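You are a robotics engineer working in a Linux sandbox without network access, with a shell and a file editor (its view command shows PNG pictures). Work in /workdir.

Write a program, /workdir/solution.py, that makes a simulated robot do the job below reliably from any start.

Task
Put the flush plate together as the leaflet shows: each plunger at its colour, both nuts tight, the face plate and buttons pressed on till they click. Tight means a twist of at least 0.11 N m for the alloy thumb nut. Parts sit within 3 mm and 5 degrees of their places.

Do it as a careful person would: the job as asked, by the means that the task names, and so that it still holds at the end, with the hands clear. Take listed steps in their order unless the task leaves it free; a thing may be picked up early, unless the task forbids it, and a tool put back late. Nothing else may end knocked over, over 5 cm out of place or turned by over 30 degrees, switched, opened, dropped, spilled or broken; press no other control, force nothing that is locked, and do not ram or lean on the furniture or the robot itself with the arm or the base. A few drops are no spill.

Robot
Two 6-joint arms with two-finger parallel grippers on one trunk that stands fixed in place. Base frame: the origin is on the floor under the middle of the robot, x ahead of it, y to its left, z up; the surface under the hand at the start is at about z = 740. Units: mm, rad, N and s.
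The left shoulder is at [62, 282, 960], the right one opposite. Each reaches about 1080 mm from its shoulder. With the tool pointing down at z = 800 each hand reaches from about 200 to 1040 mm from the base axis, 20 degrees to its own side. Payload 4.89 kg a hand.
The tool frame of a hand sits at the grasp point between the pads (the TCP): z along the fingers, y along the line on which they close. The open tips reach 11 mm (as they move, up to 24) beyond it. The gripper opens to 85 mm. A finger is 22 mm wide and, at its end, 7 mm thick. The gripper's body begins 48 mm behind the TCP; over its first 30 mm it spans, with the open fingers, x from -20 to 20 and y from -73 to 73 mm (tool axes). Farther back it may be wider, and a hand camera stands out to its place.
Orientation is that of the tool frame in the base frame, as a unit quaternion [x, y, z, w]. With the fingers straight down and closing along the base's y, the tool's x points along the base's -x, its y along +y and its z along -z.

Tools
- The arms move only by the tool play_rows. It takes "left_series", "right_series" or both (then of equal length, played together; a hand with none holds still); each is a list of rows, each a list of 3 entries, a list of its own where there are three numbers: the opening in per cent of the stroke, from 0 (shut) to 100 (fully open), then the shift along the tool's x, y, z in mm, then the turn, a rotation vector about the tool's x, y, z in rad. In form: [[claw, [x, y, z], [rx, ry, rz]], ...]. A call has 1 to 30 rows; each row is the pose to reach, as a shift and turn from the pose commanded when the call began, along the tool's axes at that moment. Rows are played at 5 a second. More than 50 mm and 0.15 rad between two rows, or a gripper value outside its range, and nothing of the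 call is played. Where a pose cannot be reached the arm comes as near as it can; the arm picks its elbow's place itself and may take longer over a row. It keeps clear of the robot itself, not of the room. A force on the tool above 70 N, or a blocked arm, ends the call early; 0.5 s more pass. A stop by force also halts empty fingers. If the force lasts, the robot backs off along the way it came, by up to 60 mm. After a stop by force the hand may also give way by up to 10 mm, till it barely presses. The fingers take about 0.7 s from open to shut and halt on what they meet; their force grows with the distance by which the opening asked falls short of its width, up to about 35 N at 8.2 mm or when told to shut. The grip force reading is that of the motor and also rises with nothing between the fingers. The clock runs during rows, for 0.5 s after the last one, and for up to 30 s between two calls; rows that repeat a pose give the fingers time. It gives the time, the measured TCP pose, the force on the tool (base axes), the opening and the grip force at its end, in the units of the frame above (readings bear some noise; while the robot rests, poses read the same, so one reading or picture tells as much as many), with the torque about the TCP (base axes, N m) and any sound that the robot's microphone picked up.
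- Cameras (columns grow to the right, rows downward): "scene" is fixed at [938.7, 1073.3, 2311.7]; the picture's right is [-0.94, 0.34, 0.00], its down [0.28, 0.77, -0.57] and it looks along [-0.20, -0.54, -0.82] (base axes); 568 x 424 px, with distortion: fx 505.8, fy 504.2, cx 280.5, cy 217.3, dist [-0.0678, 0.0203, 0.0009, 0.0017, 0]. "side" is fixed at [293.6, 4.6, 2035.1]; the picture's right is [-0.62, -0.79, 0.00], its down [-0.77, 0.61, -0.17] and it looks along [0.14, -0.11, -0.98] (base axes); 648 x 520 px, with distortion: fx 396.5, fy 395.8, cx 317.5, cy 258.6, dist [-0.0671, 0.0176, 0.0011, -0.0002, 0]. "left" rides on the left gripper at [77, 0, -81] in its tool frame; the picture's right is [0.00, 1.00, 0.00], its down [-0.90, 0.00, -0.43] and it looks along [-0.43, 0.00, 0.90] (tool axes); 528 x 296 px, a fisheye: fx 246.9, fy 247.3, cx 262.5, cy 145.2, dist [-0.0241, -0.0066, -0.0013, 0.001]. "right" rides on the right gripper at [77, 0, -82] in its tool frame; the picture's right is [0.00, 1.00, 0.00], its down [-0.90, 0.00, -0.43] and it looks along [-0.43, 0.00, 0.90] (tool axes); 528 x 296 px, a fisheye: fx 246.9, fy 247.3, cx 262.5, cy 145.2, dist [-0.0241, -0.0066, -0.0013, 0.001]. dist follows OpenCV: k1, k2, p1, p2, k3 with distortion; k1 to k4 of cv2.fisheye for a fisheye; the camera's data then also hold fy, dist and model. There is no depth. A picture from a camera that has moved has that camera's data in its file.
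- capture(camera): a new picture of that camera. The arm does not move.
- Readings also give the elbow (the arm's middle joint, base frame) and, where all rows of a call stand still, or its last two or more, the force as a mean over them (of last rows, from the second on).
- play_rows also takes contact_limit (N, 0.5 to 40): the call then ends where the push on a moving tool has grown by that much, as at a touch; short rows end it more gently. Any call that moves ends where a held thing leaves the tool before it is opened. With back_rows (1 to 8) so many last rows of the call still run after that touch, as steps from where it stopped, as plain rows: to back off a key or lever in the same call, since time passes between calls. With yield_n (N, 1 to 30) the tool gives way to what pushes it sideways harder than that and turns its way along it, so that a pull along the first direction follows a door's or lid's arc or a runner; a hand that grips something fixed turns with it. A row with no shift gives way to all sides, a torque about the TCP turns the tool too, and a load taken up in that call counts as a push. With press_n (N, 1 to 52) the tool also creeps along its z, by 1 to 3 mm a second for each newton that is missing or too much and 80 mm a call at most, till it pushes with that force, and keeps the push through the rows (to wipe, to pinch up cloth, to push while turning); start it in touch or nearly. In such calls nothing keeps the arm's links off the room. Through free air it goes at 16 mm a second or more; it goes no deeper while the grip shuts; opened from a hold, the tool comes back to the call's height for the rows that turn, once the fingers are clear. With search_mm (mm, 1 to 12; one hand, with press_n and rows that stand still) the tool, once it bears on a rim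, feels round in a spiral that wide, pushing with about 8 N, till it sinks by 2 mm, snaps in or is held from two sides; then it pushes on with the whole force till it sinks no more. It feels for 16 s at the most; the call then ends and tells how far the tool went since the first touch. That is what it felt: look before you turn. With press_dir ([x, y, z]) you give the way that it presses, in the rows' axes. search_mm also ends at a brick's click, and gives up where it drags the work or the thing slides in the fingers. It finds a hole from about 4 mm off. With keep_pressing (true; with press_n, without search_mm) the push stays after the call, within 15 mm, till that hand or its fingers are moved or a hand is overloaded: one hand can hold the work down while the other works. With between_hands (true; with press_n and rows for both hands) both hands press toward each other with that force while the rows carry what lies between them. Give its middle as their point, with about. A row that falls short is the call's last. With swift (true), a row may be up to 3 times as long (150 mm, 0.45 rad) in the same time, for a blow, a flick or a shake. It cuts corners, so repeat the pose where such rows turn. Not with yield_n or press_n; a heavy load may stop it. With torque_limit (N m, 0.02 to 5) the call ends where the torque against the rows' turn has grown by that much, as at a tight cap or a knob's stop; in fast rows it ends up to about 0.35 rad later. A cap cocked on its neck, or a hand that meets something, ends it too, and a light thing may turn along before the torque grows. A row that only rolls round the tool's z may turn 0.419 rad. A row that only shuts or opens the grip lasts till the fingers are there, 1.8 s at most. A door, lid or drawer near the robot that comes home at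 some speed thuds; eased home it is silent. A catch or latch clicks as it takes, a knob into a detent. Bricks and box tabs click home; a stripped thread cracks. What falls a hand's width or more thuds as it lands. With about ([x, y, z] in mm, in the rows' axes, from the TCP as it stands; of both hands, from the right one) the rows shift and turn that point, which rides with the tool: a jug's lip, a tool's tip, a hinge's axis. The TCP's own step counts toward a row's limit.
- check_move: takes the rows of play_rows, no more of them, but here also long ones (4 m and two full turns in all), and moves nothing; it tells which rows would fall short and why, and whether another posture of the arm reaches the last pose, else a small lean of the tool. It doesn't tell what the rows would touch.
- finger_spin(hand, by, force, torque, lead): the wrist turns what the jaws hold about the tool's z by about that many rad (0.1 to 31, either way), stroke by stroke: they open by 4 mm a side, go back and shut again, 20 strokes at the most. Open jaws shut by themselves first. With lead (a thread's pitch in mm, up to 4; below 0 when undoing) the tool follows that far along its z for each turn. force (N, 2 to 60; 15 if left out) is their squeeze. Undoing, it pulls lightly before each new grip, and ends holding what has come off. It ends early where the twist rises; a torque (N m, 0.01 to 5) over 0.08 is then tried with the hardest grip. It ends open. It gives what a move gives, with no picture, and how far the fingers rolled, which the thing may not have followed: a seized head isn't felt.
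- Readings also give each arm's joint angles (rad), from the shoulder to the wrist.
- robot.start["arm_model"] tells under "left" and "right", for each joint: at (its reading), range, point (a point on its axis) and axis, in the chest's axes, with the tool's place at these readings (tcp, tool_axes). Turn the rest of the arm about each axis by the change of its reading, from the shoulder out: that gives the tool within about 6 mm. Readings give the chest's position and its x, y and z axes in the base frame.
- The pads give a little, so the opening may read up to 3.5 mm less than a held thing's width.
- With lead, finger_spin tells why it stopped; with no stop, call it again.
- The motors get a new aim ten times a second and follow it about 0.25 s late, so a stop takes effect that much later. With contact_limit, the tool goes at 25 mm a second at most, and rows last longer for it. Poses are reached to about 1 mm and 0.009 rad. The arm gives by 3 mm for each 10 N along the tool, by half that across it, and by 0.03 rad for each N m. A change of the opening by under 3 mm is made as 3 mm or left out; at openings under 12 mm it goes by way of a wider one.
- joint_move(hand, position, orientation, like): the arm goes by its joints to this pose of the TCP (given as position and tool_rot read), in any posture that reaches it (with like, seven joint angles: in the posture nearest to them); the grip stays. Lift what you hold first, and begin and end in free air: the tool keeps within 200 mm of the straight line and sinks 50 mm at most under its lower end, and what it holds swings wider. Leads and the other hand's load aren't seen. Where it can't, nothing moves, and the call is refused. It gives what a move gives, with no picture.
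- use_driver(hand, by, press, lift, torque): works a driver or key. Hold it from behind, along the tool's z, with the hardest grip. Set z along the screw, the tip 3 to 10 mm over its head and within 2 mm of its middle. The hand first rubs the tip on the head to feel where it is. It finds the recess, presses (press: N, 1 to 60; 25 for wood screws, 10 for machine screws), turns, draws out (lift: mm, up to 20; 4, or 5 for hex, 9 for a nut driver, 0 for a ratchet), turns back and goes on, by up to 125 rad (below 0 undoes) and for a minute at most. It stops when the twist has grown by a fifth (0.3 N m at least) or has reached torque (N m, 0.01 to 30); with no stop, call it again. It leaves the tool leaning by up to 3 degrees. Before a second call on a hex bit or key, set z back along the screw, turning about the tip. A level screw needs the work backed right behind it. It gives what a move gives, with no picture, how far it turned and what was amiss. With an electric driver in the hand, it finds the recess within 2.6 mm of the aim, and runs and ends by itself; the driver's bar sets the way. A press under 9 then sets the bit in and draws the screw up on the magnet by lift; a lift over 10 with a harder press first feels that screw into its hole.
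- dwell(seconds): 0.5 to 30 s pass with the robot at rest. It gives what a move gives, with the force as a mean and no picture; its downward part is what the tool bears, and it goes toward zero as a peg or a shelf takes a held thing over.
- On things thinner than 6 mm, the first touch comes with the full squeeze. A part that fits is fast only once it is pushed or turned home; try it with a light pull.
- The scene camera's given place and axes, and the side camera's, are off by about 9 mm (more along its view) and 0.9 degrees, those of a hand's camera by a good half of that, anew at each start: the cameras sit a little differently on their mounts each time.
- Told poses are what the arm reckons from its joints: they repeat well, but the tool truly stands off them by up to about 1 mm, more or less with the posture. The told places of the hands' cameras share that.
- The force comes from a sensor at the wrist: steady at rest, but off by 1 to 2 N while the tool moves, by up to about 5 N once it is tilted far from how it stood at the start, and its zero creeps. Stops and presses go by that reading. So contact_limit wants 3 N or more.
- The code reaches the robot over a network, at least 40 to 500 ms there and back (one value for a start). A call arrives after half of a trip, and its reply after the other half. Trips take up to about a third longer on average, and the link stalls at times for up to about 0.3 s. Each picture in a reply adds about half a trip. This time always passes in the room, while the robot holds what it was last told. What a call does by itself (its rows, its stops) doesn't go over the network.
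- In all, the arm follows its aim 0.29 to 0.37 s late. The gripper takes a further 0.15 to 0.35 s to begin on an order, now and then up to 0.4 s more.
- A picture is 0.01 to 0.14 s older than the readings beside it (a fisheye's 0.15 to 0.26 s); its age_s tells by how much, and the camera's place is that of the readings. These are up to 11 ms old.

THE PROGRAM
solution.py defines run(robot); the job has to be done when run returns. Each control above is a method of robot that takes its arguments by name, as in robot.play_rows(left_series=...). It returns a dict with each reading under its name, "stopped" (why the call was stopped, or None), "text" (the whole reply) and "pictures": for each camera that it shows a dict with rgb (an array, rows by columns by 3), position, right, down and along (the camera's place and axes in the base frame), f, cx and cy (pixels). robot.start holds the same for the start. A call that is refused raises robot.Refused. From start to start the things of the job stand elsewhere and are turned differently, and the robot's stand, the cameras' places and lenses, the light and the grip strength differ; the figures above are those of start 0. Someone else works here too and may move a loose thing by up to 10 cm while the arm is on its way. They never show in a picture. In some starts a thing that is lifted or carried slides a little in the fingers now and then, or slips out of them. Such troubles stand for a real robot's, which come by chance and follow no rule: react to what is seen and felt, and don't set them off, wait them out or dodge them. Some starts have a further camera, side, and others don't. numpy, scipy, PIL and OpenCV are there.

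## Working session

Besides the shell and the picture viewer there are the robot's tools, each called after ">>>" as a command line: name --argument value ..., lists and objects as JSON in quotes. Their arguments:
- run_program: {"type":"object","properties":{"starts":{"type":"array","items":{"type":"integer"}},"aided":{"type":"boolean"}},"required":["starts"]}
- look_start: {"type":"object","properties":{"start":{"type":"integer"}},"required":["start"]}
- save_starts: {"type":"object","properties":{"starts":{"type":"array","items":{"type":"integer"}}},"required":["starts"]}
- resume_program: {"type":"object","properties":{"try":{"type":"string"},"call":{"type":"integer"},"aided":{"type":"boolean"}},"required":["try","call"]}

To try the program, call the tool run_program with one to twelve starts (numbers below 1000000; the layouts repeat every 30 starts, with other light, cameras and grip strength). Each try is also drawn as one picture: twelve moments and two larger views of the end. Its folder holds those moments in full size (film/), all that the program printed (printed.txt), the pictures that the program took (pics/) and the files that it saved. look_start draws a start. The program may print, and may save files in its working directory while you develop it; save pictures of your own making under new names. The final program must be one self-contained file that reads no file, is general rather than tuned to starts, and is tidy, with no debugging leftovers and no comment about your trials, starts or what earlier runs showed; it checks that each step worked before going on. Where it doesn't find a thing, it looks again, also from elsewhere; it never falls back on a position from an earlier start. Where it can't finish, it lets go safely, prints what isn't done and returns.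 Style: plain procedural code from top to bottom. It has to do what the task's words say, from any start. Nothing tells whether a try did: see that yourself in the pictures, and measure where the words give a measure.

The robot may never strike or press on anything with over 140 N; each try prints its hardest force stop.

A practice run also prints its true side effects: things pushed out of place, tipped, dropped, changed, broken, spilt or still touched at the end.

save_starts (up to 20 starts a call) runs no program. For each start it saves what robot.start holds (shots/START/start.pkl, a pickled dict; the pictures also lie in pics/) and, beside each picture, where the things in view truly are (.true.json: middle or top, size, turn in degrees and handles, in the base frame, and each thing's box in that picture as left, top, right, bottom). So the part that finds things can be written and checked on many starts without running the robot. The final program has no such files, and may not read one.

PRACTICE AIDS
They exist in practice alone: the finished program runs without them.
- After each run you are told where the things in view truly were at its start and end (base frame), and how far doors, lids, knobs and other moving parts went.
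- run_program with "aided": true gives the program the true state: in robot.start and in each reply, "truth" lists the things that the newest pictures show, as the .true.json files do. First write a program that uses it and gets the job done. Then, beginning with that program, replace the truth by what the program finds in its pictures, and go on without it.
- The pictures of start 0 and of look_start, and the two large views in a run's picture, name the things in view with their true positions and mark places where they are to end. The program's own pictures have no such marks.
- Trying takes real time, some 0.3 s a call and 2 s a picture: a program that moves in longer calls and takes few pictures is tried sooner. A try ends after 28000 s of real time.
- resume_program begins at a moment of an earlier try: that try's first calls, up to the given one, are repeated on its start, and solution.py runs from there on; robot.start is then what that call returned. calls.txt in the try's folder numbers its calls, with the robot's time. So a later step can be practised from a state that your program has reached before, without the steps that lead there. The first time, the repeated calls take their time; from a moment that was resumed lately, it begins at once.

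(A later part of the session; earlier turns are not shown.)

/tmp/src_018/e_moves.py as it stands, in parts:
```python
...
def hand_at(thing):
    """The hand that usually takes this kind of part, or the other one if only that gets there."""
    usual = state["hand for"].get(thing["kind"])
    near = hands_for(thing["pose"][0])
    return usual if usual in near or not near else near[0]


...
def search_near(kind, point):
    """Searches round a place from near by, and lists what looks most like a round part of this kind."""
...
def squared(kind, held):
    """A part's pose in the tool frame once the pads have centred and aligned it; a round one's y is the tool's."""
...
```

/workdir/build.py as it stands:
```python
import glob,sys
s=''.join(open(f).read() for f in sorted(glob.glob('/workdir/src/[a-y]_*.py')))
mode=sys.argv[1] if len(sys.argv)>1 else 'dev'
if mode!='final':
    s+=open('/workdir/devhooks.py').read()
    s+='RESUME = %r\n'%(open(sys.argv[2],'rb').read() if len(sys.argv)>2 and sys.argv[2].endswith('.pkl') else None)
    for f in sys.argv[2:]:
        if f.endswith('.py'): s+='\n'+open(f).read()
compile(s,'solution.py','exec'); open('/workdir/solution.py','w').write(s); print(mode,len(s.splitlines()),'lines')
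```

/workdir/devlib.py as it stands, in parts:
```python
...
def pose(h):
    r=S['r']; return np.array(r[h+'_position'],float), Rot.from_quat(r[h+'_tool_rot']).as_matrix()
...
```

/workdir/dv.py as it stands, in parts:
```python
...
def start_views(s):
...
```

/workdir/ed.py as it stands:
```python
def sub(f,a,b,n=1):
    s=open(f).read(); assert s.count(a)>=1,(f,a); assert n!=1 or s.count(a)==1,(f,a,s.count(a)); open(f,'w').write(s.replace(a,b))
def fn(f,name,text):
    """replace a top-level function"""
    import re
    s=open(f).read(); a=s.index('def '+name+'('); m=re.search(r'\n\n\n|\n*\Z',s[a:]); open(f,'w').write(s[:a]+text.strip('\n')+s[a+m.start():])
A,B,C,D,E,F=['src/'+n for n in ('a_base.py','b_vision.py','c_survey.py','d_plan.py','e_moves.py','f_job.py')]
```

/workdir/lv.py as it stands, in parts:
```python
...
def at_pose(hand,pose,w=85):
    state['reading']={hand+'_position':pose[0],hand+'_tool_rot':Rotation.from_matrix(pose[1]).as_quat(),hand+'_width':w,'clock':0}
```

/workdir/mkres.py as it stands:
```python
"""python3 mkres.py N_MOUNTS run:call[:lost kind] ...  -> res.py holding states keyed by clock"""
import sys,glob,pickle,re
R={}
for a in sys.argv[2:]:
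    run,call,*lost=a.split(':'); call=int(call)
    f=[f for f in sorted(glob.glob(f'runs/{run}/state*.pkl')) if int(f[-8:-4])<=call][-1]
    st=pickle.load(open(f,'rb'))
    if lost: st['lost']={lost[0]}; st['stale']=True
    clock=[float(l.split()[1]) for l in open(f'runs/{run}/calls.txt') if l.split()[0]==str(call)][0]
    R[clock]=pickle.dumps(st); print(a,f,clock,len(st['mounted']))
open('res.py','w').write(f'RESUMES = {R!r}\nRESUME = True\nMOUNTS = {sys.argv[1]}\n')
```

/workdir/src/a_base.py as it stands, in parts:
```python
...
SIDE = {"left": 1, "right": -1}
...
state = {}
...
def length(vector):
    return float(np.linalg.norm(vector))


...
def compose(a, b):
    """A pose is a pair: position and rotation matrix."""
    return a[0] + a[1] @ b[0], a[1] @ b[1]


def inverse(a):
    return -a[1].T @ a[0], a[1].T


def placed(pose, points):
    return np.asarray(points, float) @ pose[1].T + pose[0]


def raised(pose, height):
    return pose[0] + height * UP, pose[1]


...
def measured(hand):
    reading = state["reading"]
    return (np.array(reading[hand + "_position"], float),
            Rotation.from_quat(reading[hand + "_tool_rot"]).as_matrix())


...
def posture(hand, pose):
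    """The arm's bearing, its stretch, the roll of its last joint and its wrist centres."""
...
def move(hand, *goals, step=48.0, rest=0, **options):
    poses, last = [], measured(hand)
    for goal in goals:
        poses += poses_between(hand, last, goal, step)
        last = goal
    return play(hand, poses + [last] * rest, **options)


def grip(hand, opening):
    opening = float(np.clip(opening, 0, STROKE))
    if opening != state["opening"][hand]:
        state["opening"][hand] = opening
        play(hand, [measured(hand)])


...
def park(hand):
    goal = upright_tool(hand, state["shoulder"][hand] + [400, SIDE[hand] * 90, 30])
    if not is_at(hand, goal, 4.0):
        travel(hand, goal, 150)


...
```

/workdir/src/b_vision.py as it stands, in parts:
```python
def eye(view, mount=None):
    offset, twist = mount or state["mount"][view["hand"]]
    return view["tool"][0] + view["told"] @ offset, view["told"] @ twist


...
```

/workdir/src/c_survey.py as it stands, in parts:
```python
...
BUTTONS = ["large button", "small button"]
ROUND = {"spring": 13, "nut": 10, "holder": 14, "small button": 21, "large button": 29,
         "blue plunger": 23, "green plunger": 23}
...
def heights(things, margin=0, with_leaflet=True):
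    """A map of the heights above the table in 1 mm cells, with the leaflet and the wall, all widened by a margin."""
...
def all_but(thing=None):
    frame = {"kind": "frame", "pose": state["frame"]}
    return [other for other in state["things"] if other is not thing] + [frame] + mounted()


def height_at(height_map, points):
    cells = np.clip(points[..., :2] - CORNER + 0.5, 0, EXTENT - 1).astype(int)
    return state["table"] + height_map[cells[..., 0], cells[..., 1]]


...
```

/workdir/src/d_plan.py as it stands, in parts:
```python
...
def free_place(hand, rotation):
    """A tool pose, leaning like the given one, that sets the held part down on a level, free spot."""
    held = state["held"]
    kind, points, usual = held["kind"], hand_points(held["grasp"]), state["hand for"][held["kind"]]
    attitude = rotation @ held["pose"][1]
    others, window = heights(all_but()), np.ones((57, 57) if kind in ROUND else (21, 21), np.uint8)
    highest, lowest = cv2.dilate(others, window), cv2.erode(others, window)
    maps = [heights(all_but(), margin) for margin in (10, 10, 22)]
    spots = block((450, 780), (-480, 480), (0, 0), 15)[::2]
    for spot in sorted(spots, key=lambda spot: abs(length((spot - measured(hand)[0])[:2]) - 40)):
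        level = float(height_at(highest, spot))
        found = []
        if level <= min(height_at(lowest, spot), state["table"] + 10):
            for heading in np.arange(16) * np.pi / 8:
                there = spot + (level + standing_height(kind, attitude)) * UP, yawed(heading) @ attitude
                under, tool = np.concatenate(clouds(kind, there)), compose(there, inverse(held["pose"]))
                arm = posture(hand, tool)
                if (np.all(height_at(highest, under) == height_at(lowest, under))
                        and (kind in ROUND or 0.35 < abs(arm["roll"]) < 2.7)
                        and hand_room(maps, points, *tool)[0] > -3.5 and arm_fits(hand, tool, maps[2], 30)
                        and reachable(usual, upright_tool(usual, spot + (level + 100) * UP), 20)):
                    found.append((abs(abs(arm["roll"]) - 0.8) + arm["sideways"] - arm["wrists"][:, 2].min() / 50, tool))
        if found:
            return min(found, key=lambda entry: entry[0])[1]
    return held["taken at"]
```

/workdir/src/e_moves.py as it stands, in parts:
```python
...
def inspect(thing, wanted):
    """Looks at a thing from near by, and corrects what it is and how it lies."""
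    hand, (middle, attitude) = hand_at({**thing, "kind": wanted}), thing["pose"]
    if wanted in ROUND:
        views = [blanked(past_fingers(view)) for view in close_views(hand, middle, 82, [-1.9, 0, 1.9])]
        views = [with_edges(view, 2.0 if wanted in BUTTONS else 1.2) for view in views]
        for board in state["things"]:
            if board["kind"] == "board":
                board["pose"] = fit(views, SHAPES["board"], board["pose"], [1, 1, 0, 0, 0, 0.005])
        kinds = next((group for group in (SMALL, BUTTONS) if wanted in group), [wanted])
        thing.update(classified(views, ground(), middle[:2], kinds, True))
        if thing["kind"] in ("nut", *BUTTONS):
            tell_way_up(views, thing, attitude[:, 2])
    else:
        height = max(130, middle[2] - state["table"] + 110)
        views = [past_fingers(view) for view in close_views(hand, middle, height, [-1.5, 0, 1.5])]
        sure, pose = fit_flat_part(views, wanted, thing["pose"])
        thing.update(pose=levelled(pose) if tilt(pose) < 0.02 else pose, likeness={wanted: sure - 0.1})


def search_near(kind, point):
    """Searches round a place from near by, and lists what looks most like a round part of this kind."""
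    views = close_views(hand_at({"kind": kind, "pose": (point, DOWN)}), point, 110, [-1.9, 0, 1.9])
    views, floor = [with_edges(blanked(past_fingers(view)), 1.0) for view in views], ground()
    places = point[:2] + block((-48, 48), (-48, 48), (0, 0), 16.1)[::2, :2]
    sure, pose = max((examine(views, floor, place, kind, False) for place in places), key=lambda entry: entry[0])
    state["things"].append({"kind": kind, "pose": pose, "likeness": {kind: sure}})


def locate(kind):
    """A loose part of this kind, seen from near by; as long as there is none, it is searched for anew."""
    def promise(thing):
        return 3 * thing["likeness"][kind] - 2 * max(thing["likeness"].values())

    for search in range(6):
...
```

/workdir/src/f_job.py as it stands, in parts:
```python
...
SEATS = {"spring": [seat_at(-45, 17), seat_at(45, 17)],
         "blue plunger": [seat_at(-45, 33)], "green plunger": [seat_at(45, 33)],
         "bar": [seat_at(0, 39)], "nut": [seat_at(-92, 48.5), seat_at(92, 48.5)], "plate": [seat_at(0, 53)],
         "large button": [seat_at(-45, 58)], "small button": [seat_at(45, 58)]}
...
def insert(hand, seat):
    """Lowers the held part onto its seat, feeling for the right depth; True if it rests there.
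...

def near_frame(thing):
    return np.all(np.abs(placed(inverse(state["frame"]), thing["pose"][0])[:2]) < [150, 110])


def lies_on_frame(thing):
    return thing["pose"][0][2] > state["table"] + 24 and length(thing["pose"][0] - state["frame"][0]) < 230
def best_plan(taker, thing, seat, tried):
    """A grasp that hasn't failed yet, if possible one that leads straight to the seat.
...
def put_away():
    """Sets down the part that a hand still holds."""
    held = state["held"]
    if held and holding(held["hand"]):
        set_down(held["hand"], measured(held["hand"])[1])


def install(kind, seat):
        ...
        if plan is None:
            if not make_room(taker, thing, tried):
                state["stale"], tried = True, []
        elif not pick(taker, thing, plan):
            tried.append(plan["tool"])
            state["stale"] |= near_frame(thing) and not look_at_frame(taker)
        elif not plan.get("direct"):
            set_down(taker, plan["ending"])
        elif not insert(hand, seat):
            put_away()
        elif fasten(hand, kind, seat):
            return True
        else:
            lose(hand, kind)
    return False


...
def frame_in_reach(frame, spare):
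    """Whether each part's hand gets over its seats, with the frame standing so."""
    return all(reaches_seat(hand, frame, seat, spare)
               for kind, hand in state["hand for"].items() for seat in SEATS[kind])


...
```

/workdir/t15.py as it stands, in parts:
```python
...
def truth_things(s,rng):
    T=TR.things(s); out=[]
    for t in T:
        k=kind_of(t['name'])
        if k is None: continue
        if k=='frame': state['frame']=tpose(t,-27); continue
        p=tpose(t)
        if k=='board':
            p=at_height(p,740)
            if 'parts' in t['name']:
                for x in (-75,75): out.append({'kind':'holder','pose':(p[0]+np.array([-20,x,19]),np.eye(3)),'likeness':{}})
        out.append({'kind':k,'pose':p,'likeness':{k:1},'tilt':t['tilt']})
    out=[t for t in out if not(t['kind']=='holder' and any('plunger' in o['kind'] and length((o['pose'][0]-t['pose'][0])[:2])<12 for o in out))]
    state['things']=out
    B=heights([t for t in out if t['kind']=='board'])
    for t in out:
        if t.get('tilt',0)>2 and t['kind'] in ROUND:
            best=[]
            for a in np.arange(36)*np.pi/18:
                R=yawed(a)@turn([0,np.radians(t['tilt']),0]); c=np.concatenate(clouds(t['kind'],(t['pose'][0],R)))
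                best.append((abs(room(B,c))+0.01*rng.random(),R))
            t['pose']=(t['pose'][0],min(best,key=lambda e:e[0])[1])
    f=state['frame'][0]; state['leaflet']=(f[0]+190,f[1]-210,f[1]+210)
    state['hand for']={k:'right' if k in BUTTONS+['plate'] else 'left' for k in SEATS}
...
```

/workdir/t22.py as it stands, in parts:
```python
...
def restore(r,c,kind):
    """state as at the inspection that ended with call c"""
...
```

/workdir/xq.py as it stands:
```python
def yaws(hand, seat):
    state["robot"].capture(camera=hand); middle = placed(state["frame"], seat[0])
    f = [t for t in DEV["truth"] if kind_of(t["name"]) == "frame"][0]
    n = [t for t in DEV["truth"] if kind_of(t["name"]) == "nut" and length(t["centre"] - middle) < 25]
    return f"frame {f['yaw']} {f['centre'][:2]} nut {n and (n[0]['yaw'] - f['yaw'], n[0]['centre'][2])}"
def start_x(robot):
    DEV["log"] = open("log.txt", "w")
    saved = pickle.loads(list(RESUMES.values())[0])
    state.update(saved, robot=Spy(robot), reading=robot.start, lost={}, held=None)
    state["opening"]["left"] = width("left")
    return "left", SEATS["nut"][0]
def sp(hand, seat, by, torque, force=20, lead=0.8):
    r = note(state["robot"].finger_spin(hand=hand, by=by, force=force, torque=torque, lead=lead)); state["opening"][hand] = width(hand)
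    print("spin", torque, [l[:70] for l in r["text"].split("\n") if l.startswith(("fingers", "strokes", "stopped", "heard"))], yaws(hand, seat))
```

```bash
cd /workdir && cat runs/019_start139/printed.txt | cut -c1-260; echo; cat runs/020_start139/printed.txt | cut -c1-260; grep -l . runs/015_*/log.txt | while read f; do grep -H "fix_frame" $f | awk '{print $1,$0}' | grep -o "^runs[^:]*\|tilt 0 yaw -\?[0-9]*" | uniq | awk '!s[$0]++' | tr '\n' ' '; echo; done | cut -c1-200; ls runs/015_start*/ | head -30
```

```text
frame -95.0 [696.0, 0.0] nut (268.0, 789.0)
spin 0.05 ['fingers rolled: 4.869', 'strokes: 4', 'stopped: the twist at the wrist rose to the torque asked for'] frame -95.0 [696.0, 1.0] nut (-31.0, 788.0)
spin 0.05 ['fingers rolled: 0.0', 'strokes: 2', 'stopped: the twist at the wrist rose to the torque asked for'] frame -95.0 [696.0, 1.0] nut (-35.0, 788.0)
spin 0.07 ['fingers rolled: 0.0', 'strokes: 2', 'stopped: the twist at the wrist rose to the torque asked for'] frame -95.0 [696.0, 1.0] nut (-40.0, 788.0)
spin 0.09 ['fingers rolled: 0.0', 'strokes: 2', 'stopped: the twist at the wrist rose to the torque asked for'] frame -95.0 [696.0, 1.0] nut (-42.0, 788.0)
spin 0.11 ['fingers rolled: 0.017', 'strokes: 2', 'stopped: the twist at the wrist rose to the torque asked for'] frame -95.0 [696.0, 1.0] nut (-42.0, 788.0)
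spin 0.13 ['fingers rolled: 0.0', 'strokes: 2', 'stopped: the twist at the wrist rose to the torque asked for'] frame -95.0 [696.0, 1.0] nut (-44.0, 788.0)
spin 0.16 ['fingers rolled: 0.017', 'strokes: 2', 'stopped: the twist at the wrist rose to the torque asked for'] frame -95.0 [696.0, 1.0] nut (-45.0, 788.0)
spin 0.16 ['fingers rolled: 0.017', 'strokes: 2', 'stopped: the twist at the wrist rose to the torque asked for'] frame -95.0 [696.0, 1.0] nut (-47.0, 788.0)
spin 0.19 ['fingers rolled: 0.0', 'strokes: 2', 'stopped: the twist at the wrist rose to the torque asked for'] frame -96.0 [696.0, 1.0] nut (-46.0, 788.0)
spin 0.22 ['fingers rolled: 0.0', 'strokes: 2', 'stopped: the twist at the wrist rose to the torque asked for'] frame -96.0 [696.0, 1.0] nut (-46.0, 788.0)
spin 0.26 ['fingers rolled: 0.0', 'strokes: 2', 'stopped: the twist at the wrist rose to the torque asked for'] frame -96.0 [696.0, 1.0] nut (-46.0, 788.0)
spin 0.3 ['fingers rolled: 0.995', 'strokes: 3'] frame -96.0 [695.0, 1.0] nut (-48.0, 788.0)

spin 0.14 ['fingers rolled: 4.957', 'strokes: 4', 'stopped: the twist at the wrist rose to the torque asked for'] frame -95.0 [696.0, 1.0] nut (-32.0, 788.0)
spin 0.22 ['fingers rolled: 0.017', 'strokes: 2', 'stopped: the twist at the wrist rose to the torque asked for'] frame -95.0 [696.0, 1.0] nut (-43.0, 788.0)
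spin 0.22 ['fingers rolled: 0.0', 'strokes: 2', 'stopped: the twist at the wrist rose to the torque asked for'] frame -95.0 [696.0, 1.0] nut (-46.0, 788.0)
spin 0.4 ['fingers rolled: 0.593', 'strokes: 1'] frame -95.0 [696.0, 1.0] nut (-47.0, 788.0)
spin 0.08 ['fingers rolled: 0.0', 'strokes: 2', 'stopped: the twist at the wrist rose to the torque asked for'] frame -95.0 [696.0, 1.0] nut (-45.0, 788.0)
spin 0.11 ['fingers rolled: 0.0', 'strokes: 2', 'stopped: the twist at the wrist rose to the torque asked for'] frame -95.0 [696.0, 1.0] nut (-44.0, 788.0)
spin 0.14 ['fingers rolled: -0.017', 'strokes: 2', 'stopped: the twist at the wrist rose to the torque asked for'] frame -95.0 [696.0, 1.0] nut (-42.0, 788.0)
spin 0.17 ['fingers rolled: -0.017', 'strokes: 2', 'stopped: the twist at the wrist rose to the torque asked for'] frame -95.0 [696.0, 1.0] nut (-38.0, 788.0)
spin 0.2 ['fingers rolled: -0.506', 'strokes: 1'] frame -95.0 [696.0, 1.0] nut (-12.0, 788.0)
runs/015_start153/log.txt tilt 0 yaw 15 tilt 0 yaw 14 tilt 0 yaw 116 
runs/015_start154/log.txt tilt 0 yaw 76 
runs/015_start155/log.txt tilt 0 yaw -2 
runs/015_start157/log.txt tilt 0 yaw 136 
runs/015_start160/log.txt tilt 0 yaw 113 
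runs/015_start162/log.txt tilt 0 yaw 156 
runs/015_start168/log.txt tilt 0 yaw 67 tilt 0 yaw -179 tilt 0 yaw 177 tilt 0 yaw 178 
runs/015_start170/log.txt tilt 0 yaw -12 
runs/015_start171/log.txt tilt 0 yaw 95 
runs/015_start174/log.txt tilt 0 yaw 51 tilt 0 yaw 119 tilt 0 yaw 117 
runs/015_start175/log.txt tilt 0 yaw 172 tilt 0 yaw 173 
runs/015_start176/log.txt tilt 0 yaw 79 
runs/015_start153/:
calls.txt
film
film.png
log.txt
pics
printed.txt
solution.py
state0045.pkl
state0132.pkl
state0152.pkl
state0235.pkl
state0253.pkl
state0290.pkl
state0509.pkl
v0003_views_from_above.pkl
v0005_views_from_above.pkl
v0007_views_from_above.pkl
v0009_views_from_above.pkl
v0012_views_from_above.pkl
v0014_views_from_above.pkl
v0016_views_from_above.pkl
v0018_views_from_above.pkl
v0020_calibrate.pkl
v0022_calibrate.pkl
v0024_calibrate.pkl
v0026_calibrate.pkl
v0028_calibrate.pkl
v0030_calibrate.pkl
v0035_calibrate.pkl
```

```bash
cd /workdir && cat > /tmp/e5.py <<'EOF'
import sys,re; sys.path.insert(0,'/workdir')
from ed import *
# a lost part that may lie in the frame is looked at first; a blocked seat is searched
sub(E,'''    hand, (middle, attitude) = hand_at({**thing, "kind": wanted}), thing["pose"]
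''','''    hand, (middle, attitude) = hand_at({**thing, "kind": wanted}), thing["pose"]
    thing["inspected"] = True
''')
sub(E,'''    state["things"].append({"kind": kind, "pose": pose, "likeness": {kind: sure}})


def locate(kind):
    """A loose part of this kind, seen from near by; as long as there is none, it is searched for anew."""
    def promise(thing):
        return 3 * thing["likeness"][kind] - 2 * max(thing["likeness"].values())
''','''    state["things"] = [thing for thing in state["things"]
                       if kind not in thing["likeness"] or length(thing["pose"][0] - pose[0]) > 15]
    state["things"].append({"kind": kind, "pose": pose, "likeness": {kind: sure}})


def near_frame(thing):
    return np.all(np.abs(placed(inverse(state["frame"]), thing["pose"][0])[:2]) < [150, 110])


def locate(kind):
    """A loose part of this kind, seen from near by; as long as there is none, it is searched for anew.

    One that may have fallen into the frame comes first, as it could be in the way of the other."""
    def promise(thing):
        fallen = kind in state["lost"] and near_frame(thing) and not thing.get("inspected")
        return 3 * thing["likeness"][kind] - 2 * max(thing["likeness"].values()) + 1.5 * fallen
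''')
sub(F,'''def near_frame(thing):
    return np.all(np.abs(placed(inverse(state["frame"]), thing["pose"][0])[:2]) < [150, 110])


''','')
sub(F,'''        elif not insert(hand, seat):
            put_away()
''','''        elif not insert(hand, seat):
            put_away()
            if kind in state["lost"] and len(SEATS[kind]) > 1 and not state["stale"]:
                search_near(kind, placed(state["frame"], seat[0]))
''')
# a flat part may overhang the level on which it is set down
sub(D,'''    others, window = heights(all_but()), np.ones((57, 57) if kind in ROUND else (21, 21), np.uint8)
    highest, lowest = cv2.dilate(others, window), cv2.erode(others, window)
''','''    others, window = heights(all_but()), np.ones((57, 57), np.uint8)
    highest, lowest = cv2.dilate(others, window if kind in ROUND else window[:21, :21]), cv2.erode(others, window)
''')
sub(D,'''                if (np.all(height_at(highest, under) == height_at(lowest, under))
                        and (kind in ROUND or 0.35 < abs(arm["roll"]) < 2.7)
''','''                if (height_at(highest, under).max() <= level and (kind in ROUND or 0.35 < abs(arm["roll"]) < 2.7)
''')
sub(A,'''[400, SIDE[hand] * 90, 30])''','''[400, SIDE[hand] * 90, 30], -SIDE[hand])''')
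EOF
python3 /tmp/e5.py; cat t22.py | head -30; cat lv.py
```

```text
from lv import *
import dv,re
def restore(r,c,kind):
    """state as at the inspection that ended with call c"""
    cs=[k for k in calls(r,'close_views') if k<=c][-3:]
    V=[lv(r,k) for k in cs]; v,T=V[-1]
    l=[l for l in open(f'runs/{r}/log.txt') if f' c{c} ' in l and 'inspect' in l][0]
    p=np.array([float(x) for x in re.search(r'\[(.*?)\]',l).group(1).split()])
    thing=min(state['things'],key=lambda t:length(t['pose'][0]-p)+1000*(kind not in t['likeness']))
    dv.close_views=lambda *a:[x[0] for x in V]
    inspect(thing,kind)
    hand=hand_at(thing); at_pose(hand,v['tool'])
    return hand,thing,[x[0] for x in V],T
if __name__=='__main__':
  for r,c,kind in (('017_start199',301,'nut'),):
    hand,thing,V,T=restore(r,c,kind)
    print(thing['pose'][0],[(t['kind'],(t['pose'][0]-thing['pose'][0]).round(),{k:round(x,2) for k,x in t.get('likeness',{}).items()}) for t in state['things'] if length(t['pose'][0]-thing['pose'][0])<250])
    for tight,least in ((False,0),(True,0),(True,0.5)):
        P=leaning_grasps(hand,thing,neighbours(thing,least),tight)
        print([(round(p['price'],2),round(tilt((0,-p['tool'][1])),2),round(tilt((0,-p['ending'])),2)) for p in P[:40:3]], len(P), sorted({round(angle_between(p['tool'][1][:,2],p['ending'][:,2]),2) for p in P}))
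    P=[p for p in P if angle_between(p['tool'][1][:,2],p['ending'][:,2])>1]; print([round(p['price'],2) for p in P])
from dv import *
def lv(run,call):
    f=glob.glob(f'/workdir/runs/{run}/v{call:04d}_*.pkl')[0]; D=ld(f); v=dict(D['view'])
    v['image']=cv2.imdecode(v.pop('png'),1).astype(np.float32)
    sts=sorted(glob.glob(f'/workdir/runs/{run}/state*.pkl'))
    if sts: state.update(ld(sts[0]))
    else: state.update(table=740.0,shoulder={'left':np.array([62,282,960.]),'right':np.array([62,-282,960.])})
    state.update(D['state']); fixleaf()
    return prepared(v),D['truth']
def fixleaf():
    l=state.get('leaflet')
    if l is not None and len(l)==3: state['leaflet']=np.array([l[0]-4,(l[1]+l[2])/2])
def calls(run,who): return [int(f.split('/v')[-1][:4]) for f in sorted(glob.glob(f'/workdir/runs/{run}/v*_{who}.pkl'))]
def at_pose(hand,pose,w=85):
    state['reading']={hand+'_position':pose[0],hand+'_tool_rot':Rotation.from_matrix(pose[1]).as_quat(),hand+'_width':w,'clock':0}
```

```bash
cd /workdir && python3 build.py dev >/dev/null && cat dv.py | head -20 && sed -i "s/state\['leaflet'\]=(f\[0\]+190,f\[1\]-210,f\[1\]+210)/state['leaflet']=np.array([f[0]+175,f[1]])/" t15.py && cat > t31.py <<'EOF'
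from t22 import *
hand,thing,V,T=restore('021_start252',539,'plate')
p=best_plan(hand,thing,SEATS['plate'][0],[])
def hold(hand,thing,p):
    state['held']={'kind':thing['kind'],'hand':hand,'grasp':p['grasp'],'pose':squared(thing['kind'],compose(inverse(p['tool']),thing['pose'])),'taken at':p['tool']}
    state['things']=[t for t in state['things'] if t is not thing]; at_pose(hand,raised(p['tool'],30))
hold(hand,thing,p); t0=time.time(); tool=free_place(hand,p['ending']); print(tool is p['tool'],compose(tool,state['held']['pose'])[0],time.time()-t0)
import t15
rng=np.random.default_rng(0)
for s in range(30):
    start_views(s); t15.truth_things(s,rng)
    if not frame_in_reach(state['frame'],3): state['frame']=state['frame'][0]-[50,0,0],state['frame'][1]
    state['things']=[t for t in state['things'] if t['kind'] in ('board','holder','plate',*BUTTONS)]
    for t in [t for t in state['things'] if t['kind']=='holder'][:0]: pass
    th=[t for t in state['things'] if t['kind']=='plate'][0]; th['pose']=compose(state['frame'],(np.array([10,20,62.]),np.eye(3)))
    hand=hand_at(th); p=best_plan(hand,th,SEATS['plate'][0],[])
    if not p: print(s,'no plan'); continue
    hold(hand,th,p); t0=time.time(); tool=free_place(hand,p['ending']); print(s,tool is p['tool'],compose(tool,state['held']['pose'])[0].round(),round(time.time()-t0,1))
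EOF
python3 t31.py
```

```text
import glob,pickle,time,sys
from vw import *
for f in sorted(glob.glob('/workdir/src/[a-y]_*.py')): exec(compile(open(f).read(),f,'exec'))
np.set_printoptions(precision=2,suppress=True,linewidth=200)
def load(s):
    D=ld(glob.glob(f'/workdir/runs/*_start{s}/data.pkl')[-1])
    for k,v in D.items():
        if isinstance(v,list) and k!='truth':
            D[k]=[prepared({**x,'image':x['image'].astype(np.float32)}) for x in v]
    state.update(table=740.0,mount=dict(D['mount']),shoulder={'left':np.array([60,420,960.]),'right':np.array([60,-420,960.])})
    return D
def tpose(t,dz=0): return np.array(t['centre'],float)+[0,0,dz],yawed(np.radians(t['yaw']))
def show(view,items,box=None,s=3,mask=False):
    im=np.clip(view['image'][...,::-1],0,255).astype(np.uint8).copy()
    if mask: im[view['clear']==0]=im[view['clear']==0]//2+np.array([0,0,90],np.uint8)
    if box is None: box=(0,0,528,296)
    elif np.isscalar(box):
        c=np.clip(pixels(view,items[0][1][0]),box,[528-box,296-box]).astype(int); box=(c[0]-box,c[1]-box,c[0]+box,c[1]+box)
    im=crop(im,box,s)
    for shape,pose in items:
False [ 708.26 -199.38  755.  ] 3.8598549365997314Traceback (most recent call last):
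  File "/workdir/t31.py", line 11, in <module>
    start_views(s); t15.truth_things(s,rng)
                    ~~~~~~~~~~~~~~~~^^^^^^^
  File "/workdir/t15.py", line 16, in truth_things
    B=heights([t for t in out if t['kind']=='board'])
  File "/workdir/src/c_survey.py", line 154, in heights
    front, middle = (state["leaflet"] - CORNER).astype(int)
                     ~~~~~~~~~~~~~~~~~^~~~~~~~
TypeError: unsupported operand type(s) for -: 'NoneType' and 'float'
```

```bash
cd /workdir && sed -i "s/B=heights(\[t for t in out if t\['kind'\]=='board'\])/B=heights([t for t in out if t['kind']=='board'],0,False)/" t15.py && python3 t31.py
```

```text
False [ 708.26 -199.38  755.  ] 3.418410062789917
0 False [ 780. -126.  755.] 1.7
1 False [622. -37. 746.] 1.0
2 False [493. -22. 746.] 2.2
3 False [450.  81. 746.] 3.3
4 False [536.  22. 746.] 1.3
5 False [479. 111. 746.] 2.6
6 False [493. -22. 746.] 2.0
7 False [493.   7. 746.] 2.5
8 False [507. 347. 755.] 2.0
9 False [479.  22. 746.] 2.4
10 False [550. -22. 746.] 1.8
11 False [637.  81. 749.] 1.2
12 False [ 665. -170.  755.] 3.3
13 False [ 622. -111.  755.] 3.0
14 False [ 665. -244.  755.] 3.8
15 False [450.   7. 746.] 2.7
16 False [522. -37. 746.] 2.0
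17 False [ 651. -377.  755.] 2.7
18 False [507. 185. 746.] 1.3
19 False [522.   7. 746.] 1.8
20 False [493. 126. 746.] 2.4
21 False [522.  96. 746.] 1.5
22 False [ 708. -303.  755.] 3.4
23 False [565.  52. 746.] 1.0
24 False [608. 111. 746.] 1.2
25 False [ 737. -258.  755.] 1.6
26 False [536. 155. 746.] 0.7
27 False [493.  -7. 746.] 2.2
28 False [ 708. -258.  755.] 1.5
29 False [550. 111. 746.] 1.7
```

```bash
cd /workdir && python3 mkres.py 0 021_start249:311 && cat > xs.py <<'EOF'
def run(robot):
    hand, seat = start_x(robot)
    print(yaws(hand, seat), state["reading"][hand + "_ft_force"], measured(hand)[0], posture(hand, measured(hand))["roll"])
    for k in range(2):
        sp(hand, seat, 0.6, 0.22, lead=0.8); print(state["reading"][hand + "_ft_force"], measured(hand)[0])
EOF
python3 build.py dev res.py xq.py xs.py
```

```text
021_start249:311 runs/021_start249/state0292.pkl 756.9 5
dev 1839 lines
```

>>> resume_program --try "021_start249" --call 311 --aided true

```text
start 249: the program ran to its end; ended at 782 s after 5 calls; force stops 0; side effects: none; picture: runs/022_start249/film.png
truly, at the start (base frame, mm): mounting frame middle [675.0, 0.0, 767.0], turned -77.0 degrees; retaining bar middle [831.0, 287.0, 753.0], turned 81.0 degrees; return spring middle [502.0, 390.0, 753.0], turned -93.0 degrees; blue plunger middle [673.0, 506.0, 754.0], turned -155.0 degrees; return spring middle [553.0, 252.0, 753.0], turned -85.0 degrees; green plunger middle [664.0, 250.0, 772.0], turned -77.0 degrees; face plate middle [756.0, -345.0, 755.0], turned -83.0 degrees; alloy thumb nut middle [586.0, 352.0, 754.0], turned 47.0 degrees; large flush button middle [593.0, -276.0, 759.0], turned 141.0 degrees; alloy thumb nut middle [514.0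, 199.0, 745.0], turned -75.0 degrees; small flush button middle [557.0, -446.0, 756.0], turned -99.0 degrees; flush plate parts board middle [718.0, 303.0, 755.0], turned -90.0 degrees; flush plate fittings board middle [707.0, -351.0, 744.0], turned -83.0 degrees
truly, at the end (base frame, mm): mounting frame middle [663.0, -1.0, 767.0], turned -84.0 degrees; retaining bar middle [664.0, -2.0, 779.0], turned -84.0 degrees; return spring middle [659.0, 44.0, 757.0], turned 168.0 degrees; blue plunger middle [659.0, 44.0, 773.0], turned -173.0 degrees; return spring middle [668.0, -45.0, 757.0], turned -84.0 degrees; green plunger middle [668.0, -46.0, 773.0], turned 152.0 degrees; face plate middle [756.0, -345.0, 755.0], turned -83.0 degrees; alloy thumb nut middle [586.0, 352.0, 754.0], turned 47.0 degrees; large flush button middle [593.0, -276.0, 759.0], turned 141.0 degrees; alloy thumb nut middle [654.0, 91.0, 788.0], turned -171.0 degrees; small flush button middle [557.0, -446.0, 756.0], turned -99.0 degrees; flush plate parts board middle [718.0, 303.0, 755.0], turned -90.0 degrees; flush plate leaflet middle [993.0, -44.0, 873.0], turned -89.0 degrees; faucet parts board middle [633.0, 303.0, 504.0], turned -90.0 degrees; flush plate fittings board middle [707.0, -351.0, 744.0], turned -83.0 degrees
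frame -77.0 [675.0, 1.0] nut (-77.0, 788.0) [-0.3, -0.6, -0.7] [654.7  90.4 811.3] -0.039487197214944515
spin 0.22 ['fingers rolled: 0.0', 'strokes: 2', 'stopped: the twist at the wrist rose to the torque asked for'] frame -81.0 [669.0, 0.0] nut (-86.0, 788.0)
[-0.1, -0.3, -0.9] [655.1  90.6 811.3]
spin 0.22 ['fingers rolled: 0.0', 'strokes: 2', 'stopped: the twist at the wrist rose to the torque asked for'] frame -84.0 [663.0, -1.0] nut (-87.0, 788.0)
[-0.1, -0.1, -0.4] [655.1  90.7 811.2]
```

```bash
cd /workdir && cat > xs.py <<'EOF'
def run(robot):
    hand, seat = start_x(robot)
    print(yaws(hand, seat))
    for k in range(3):
        sp(hand, seat, 0.6, 0.17, lead=0.8)
    for k in range(2):
        grip(hand, 0); move(hand, raised(measured(hand), -2), rest=2); print("preload", state["reading"][hand + "_ft_force"], measured(hand)[0])
        sp(hand, seat, 0.6, 0.22, force=60, lead=0.8); print(state["reading"][hand + "_ft_force"], measured(hand)[0])
    for k in range(2):
        sp(hand, seat, 0.6, 0.22, lead=4.0); print(state["reading"][hand + "_ft_force"], measured(hand)[0])
EOF
python3 build.py dev res.py xq.py xs.py
```

```text
dev 1844 lines
```

>>> resume_program --try "021_start249" --call 311 --aided true

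```text
start 249: the program ran to its end; ended at 853 s after 19 calls; force stops 0; side effects: none; picture: runs/023_start249/film.png
truly, at the start (base frame, mm): mounting frame middle [675.0, 0.0, 767.0], turned -77.0 degrees; retaining bar middle [831.0, 287.0, 753.0], turned 81.0 degrees; return spring middle [502.0, 390.0, 753.0], turned -93.0 degrees; blue plunger middle [673.0, 506.0, 754.0], turned -155.0 degrees; return spring middle [553.0, 252.0, 753.0], turned -85.0 degrees; green plunger middle [664.0, 250.0, 772.0], turned -77.0 degrees; face plate middle [756.0, -345.0, 755.0], turned -83.0 degrees; alloy thumb nut middle [586.0, 352.0, 754.0], turned 47.0 degrees; large flush button middle [593.0, -276.0, 759.0], turned 141.0 degrees; alloy thumb nut middle [514.0, 199.0, 745.0], turned -75.0 degrees; small flush button middle [557.0, -446.0, 756.0], turned -99.0 degrees; flush plate parts board middle [718.0, 303.0, 755.0], turned -90.0 degrees; flush plate fittings board middle [707.0, -351.0, 744.0], turned -83.0 degrees
truly, at the end (base frame, mm): mounting frame middle [641.0, 0.0, 767.0], turned -98.0 degrees; retaining bar middle [641.0, -1.0, 779.0], turned -98.0 degrees; return spring middle [648.0, 44.0, 757.0], turned 154.0 degrees; blue plunger middle [647.0, 44.0, 773.0], turned 173.0 degrees; return spring middle [635.0, -44.0, 757.0], turned -98.0 degrees; green plunger middle [635.0, -45.0, 773.0], turned 138.0 degrees; face plate middle [756.0, -345.0, 755.0], turned -83.0 degrees; alloy thumb nut middle [586.0, 352.0, 754.0], turned 47.0 degrees; large flush button middle [593.0, -276.0, 759.0], turned 141.0 degrees; alloy thumb nut middle [654.0, 91.0, 788.0], turned 174.0 degrees; small flush button middle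 [557.0, -446.0, 756.0], turned -99.0 degrees; flush plate parts board middle [718.0, 303.0, 755.0], turned -90.0 degrees; flush plate leaflet middle [993.0, -44.0, 873.0], turned -89.0 degrees; faucet parts board middle [633.0, 303.0, 504.0], turned -90.0 degrees; flush plate fittings board middle [707.0, -351.0, 744.0], turned -83.0 degrees
frame -77.0 [675.0, 1.0] nut (-77.0, 788.0)
spin 0.17 ['fingers rolled: 0.0', 'strokes: 2', 'stopped: the twist at the wrist rose to the torque asked for'] frame -78.0 [673.0, 0.0] nut (-87.0, 788.0)
spin 0.17 ['fingers rolled: 0.0', 'strokes: 2', 'stopped: the twist at the wrist rose to the torque asked for'] frame -83.0 [665.0, -1.0] nut (-87.0, 788.0)
spin 0.17 ['fingers rolled: 0.0', 'strokes: 2', 'stopped: the twist at the wrist rose to the torque asked for'] frame -86.0 [661.0, -1.0] nut (-86.0, 788.0)
preload [-1.3, 0.7, 4.1] [654.8  90.8 811.2]
spin 0.22 ['fingers rolled: 0.0', 'strokes: 2', 'stopped: the twist at the wrist rose to the torque asked for'] frame -89.0 [656.0, -1.0] nut (-86.0, 788.0)
[0.4, -0.1, -0.8] [654.9  90.9 811.2]
preload [-0.6, 0.7, 4.1] [654.9  90.8 811.2]
spin 0.22 ['fingers rolled: 0.0', 'strokes: 2', 'stopped: the twist at the wrist rose to the torque asked for'] frame -92.0 [651.0, -1.0] nut (-86.0, 788.0)
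[0.2, 0.3, -0.8] [654.8  90.9 811.1]
spin 0.22 ['fingers rolled: 0.017', 'strokes: 2', 'stopped: the twist at the wrist rose to the torque asked for'] frame -93.0 [649.0, -1.0] nut (271.0, 788.0)
[0.0, -0.3, -0.5] [654.8  90.9 811.1]
spin 0.22 ['fingers rolled: 0.0', 'strokes: 2', 'stopped: the twist at the wrist rose to the torque asked for'] frame -98.0 [641.0, 0.0] nut (272.0, 788.0)
[0.0, -0.6, -0.8] [654.9  90.8 811.1]
```

```bash
cd /workdir && cat > xs.py <<'EOF'
def run(robot):
    hand, seat = start_x(robot)
    print(yaws(hand, seat))
    for t in (0.2, 0.12, 0.12, 0.12, 0.14, 0.14):
        sp(hand, seat, 0.6, t, lead=0.8)
    for t in (0.08, 0.11, 0.14):
        sp(hand, seat, -0.5, t, lead=-0.8)
EOF
python3 build.py dev res.py xq.py xs.py
```

```text
dev 1841 lines
```

>>> resume_program --try "021_start249" --call 311 --aided true

```text
start 249: the program ran to its end; ended at 872 s after 19 calls; force stops 0; side effects: none; picture: runs/024_start249/film.png
truly, at the start (base frame, mm): mounting frame middle [675.0, 0.0, 767.0], turned -77.0 degrees; retaining bar middle [831.0, 287.0, 753.0], turned 81.0 degrees; return spring middle [502.0, 390.0, 753.0], turned -93.0 degrees; blue plunger middle [673.0, 506.0, 754.0], turned -155.0 degrees; return spring middle [553.0, 252.0, 753.0], turned -85.0 degrees; green plunger middle [664.0, 250.0, 772.0], turned -77.0 degrees; face plate middle [756.0, -345.0, 755.0], turned -83.0 degrees; alloy thumb nut middle [586.0, 352.0, 754.0], turned 47.0 degrees; large flush button middle [593.0, -276.0, 759.0], turned 141.0 degrees; alloy thumb nut middle [514.0, 199.0, 745.0], turned -75.0 degrees; small flush button middle [557.0, -446.0, 756.0], turned -99.0 degrees; flush plate parts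 board middle [718.0, 303.0, 755.0], turned -90.0 degrees; flush plate fittings board middle [707.0, -351.0, 744.0], turned -83.0 degrees
truly, at the end (base frame, mm): mounting frame middle [664.0, -1.0, 767.0], turned -84.0 degrees; retaining bar middle [664.0, -2.0, 779.0], turned -84.0 degrees; return spring middle [660.0, 44.0, 757.0], turned 168.0 degrees; blue plunger middle [659.0, 44.0, 773.0], turned -173.0 degrees; return spring middle [668.0, -45.0, 757.0], turned -84.0 degrees; green plunger middle [668.0, -46.0, 773.0], turned 152.0 degrees; face plate middle [756.0, -345.0, 755.0], turned -83.0 degrees; alloy thumb nut middle [586.0, 352.0, 754.0], turned 47.0 degrees; large flush button middle [593.0, -276.0, 759.0], turned 141.0 degrees; alloy thumb nut middle [654.0, 91.0, 788.0], turned -166.0 degrees; small flush button middle [557.0, -446.0, 756.0], turned -99.0 degrees; flush plate parts board middle [718.0, 303.0, 755.0], turned -90.0 degrees; flush plate leaflet middle [993.0, -44.0, 873.0], turned -89.0 degrees; faucet parts board middle [633.0, 303.0, 504.0], turned -90.0 degrees; flush plate fittings board middle [707.0, -351.0, 744.0], turned -83.0 degrees
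frame -77.0 [675.0, 1.0] nut (-77.0, 788.0)
spin 0.2 ['fingers rolled: 0.0', 'strokes: 2', 'stopped: the twist at the wrist rose to the torque asked for'] frame -78.0 [674.0, 1.0] nut (-86.0, 788.0)
spin 0.12 ['fingers rolled: 0.0', 'strokes: 2', 'stopped: the twist at the wrist rose to the torque asked for'] frame -78.0 [673.0, 1.0] nut (-87.0, 788.0)
spin 0.12 ['fingers rolled: 0.017', 'strokes: 2', 'stopped: the twist at the wrist rose to the torque asked for'] frame -79.0 [672.0, 0.0] nut (-87.0, 788.0)
spin 0.12 ['fingers rolled: 0.0', 'strokes: 2', 'stopped: the twist at the wrist rose to the torque asked for'] frame -80.0 [671.0, 0.0] nut (-87.0, 788.0)
spin 0.14 ['fingers rolled: 0.0', 'strokes: 2', 'stopped: the twist at the wrist rose to the torque asked for'] frame -82.0 [668.0, 0.0] nut (-86.0, 788.0)
spin 0.14 ['fingers rolled: 0.0', 'strokes: 2', 'stopped: the twist at the wrist rose to the torque asked for'] frame -84.0 [664.0, -1.0] nut (-86.0, 788.0)
spin 0.08 ['fingers rolled: 0.0', 'strokes: 2', 'stopped: the twist at the wrist rose to the torque asked for'] frame -84.0 [664.0, -1.0] nut (-83.0, 788.0)
spin 0.11 ['fingers rolled: 0.0', 'strokes: 2', 'stopped: the twist at the wrist rose to the torque asked for'] frame -84.0 [664.0, -1.0] nut (-83.0, 788.0)
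spin 0.14 ['fingers rolled: 0.0', 'strokes: 2', 'stopped: the twist at the wrist rose to the torque asked for'] frame -84.0 [664.0, -1.0] nut (-82.0, 788.0)
```

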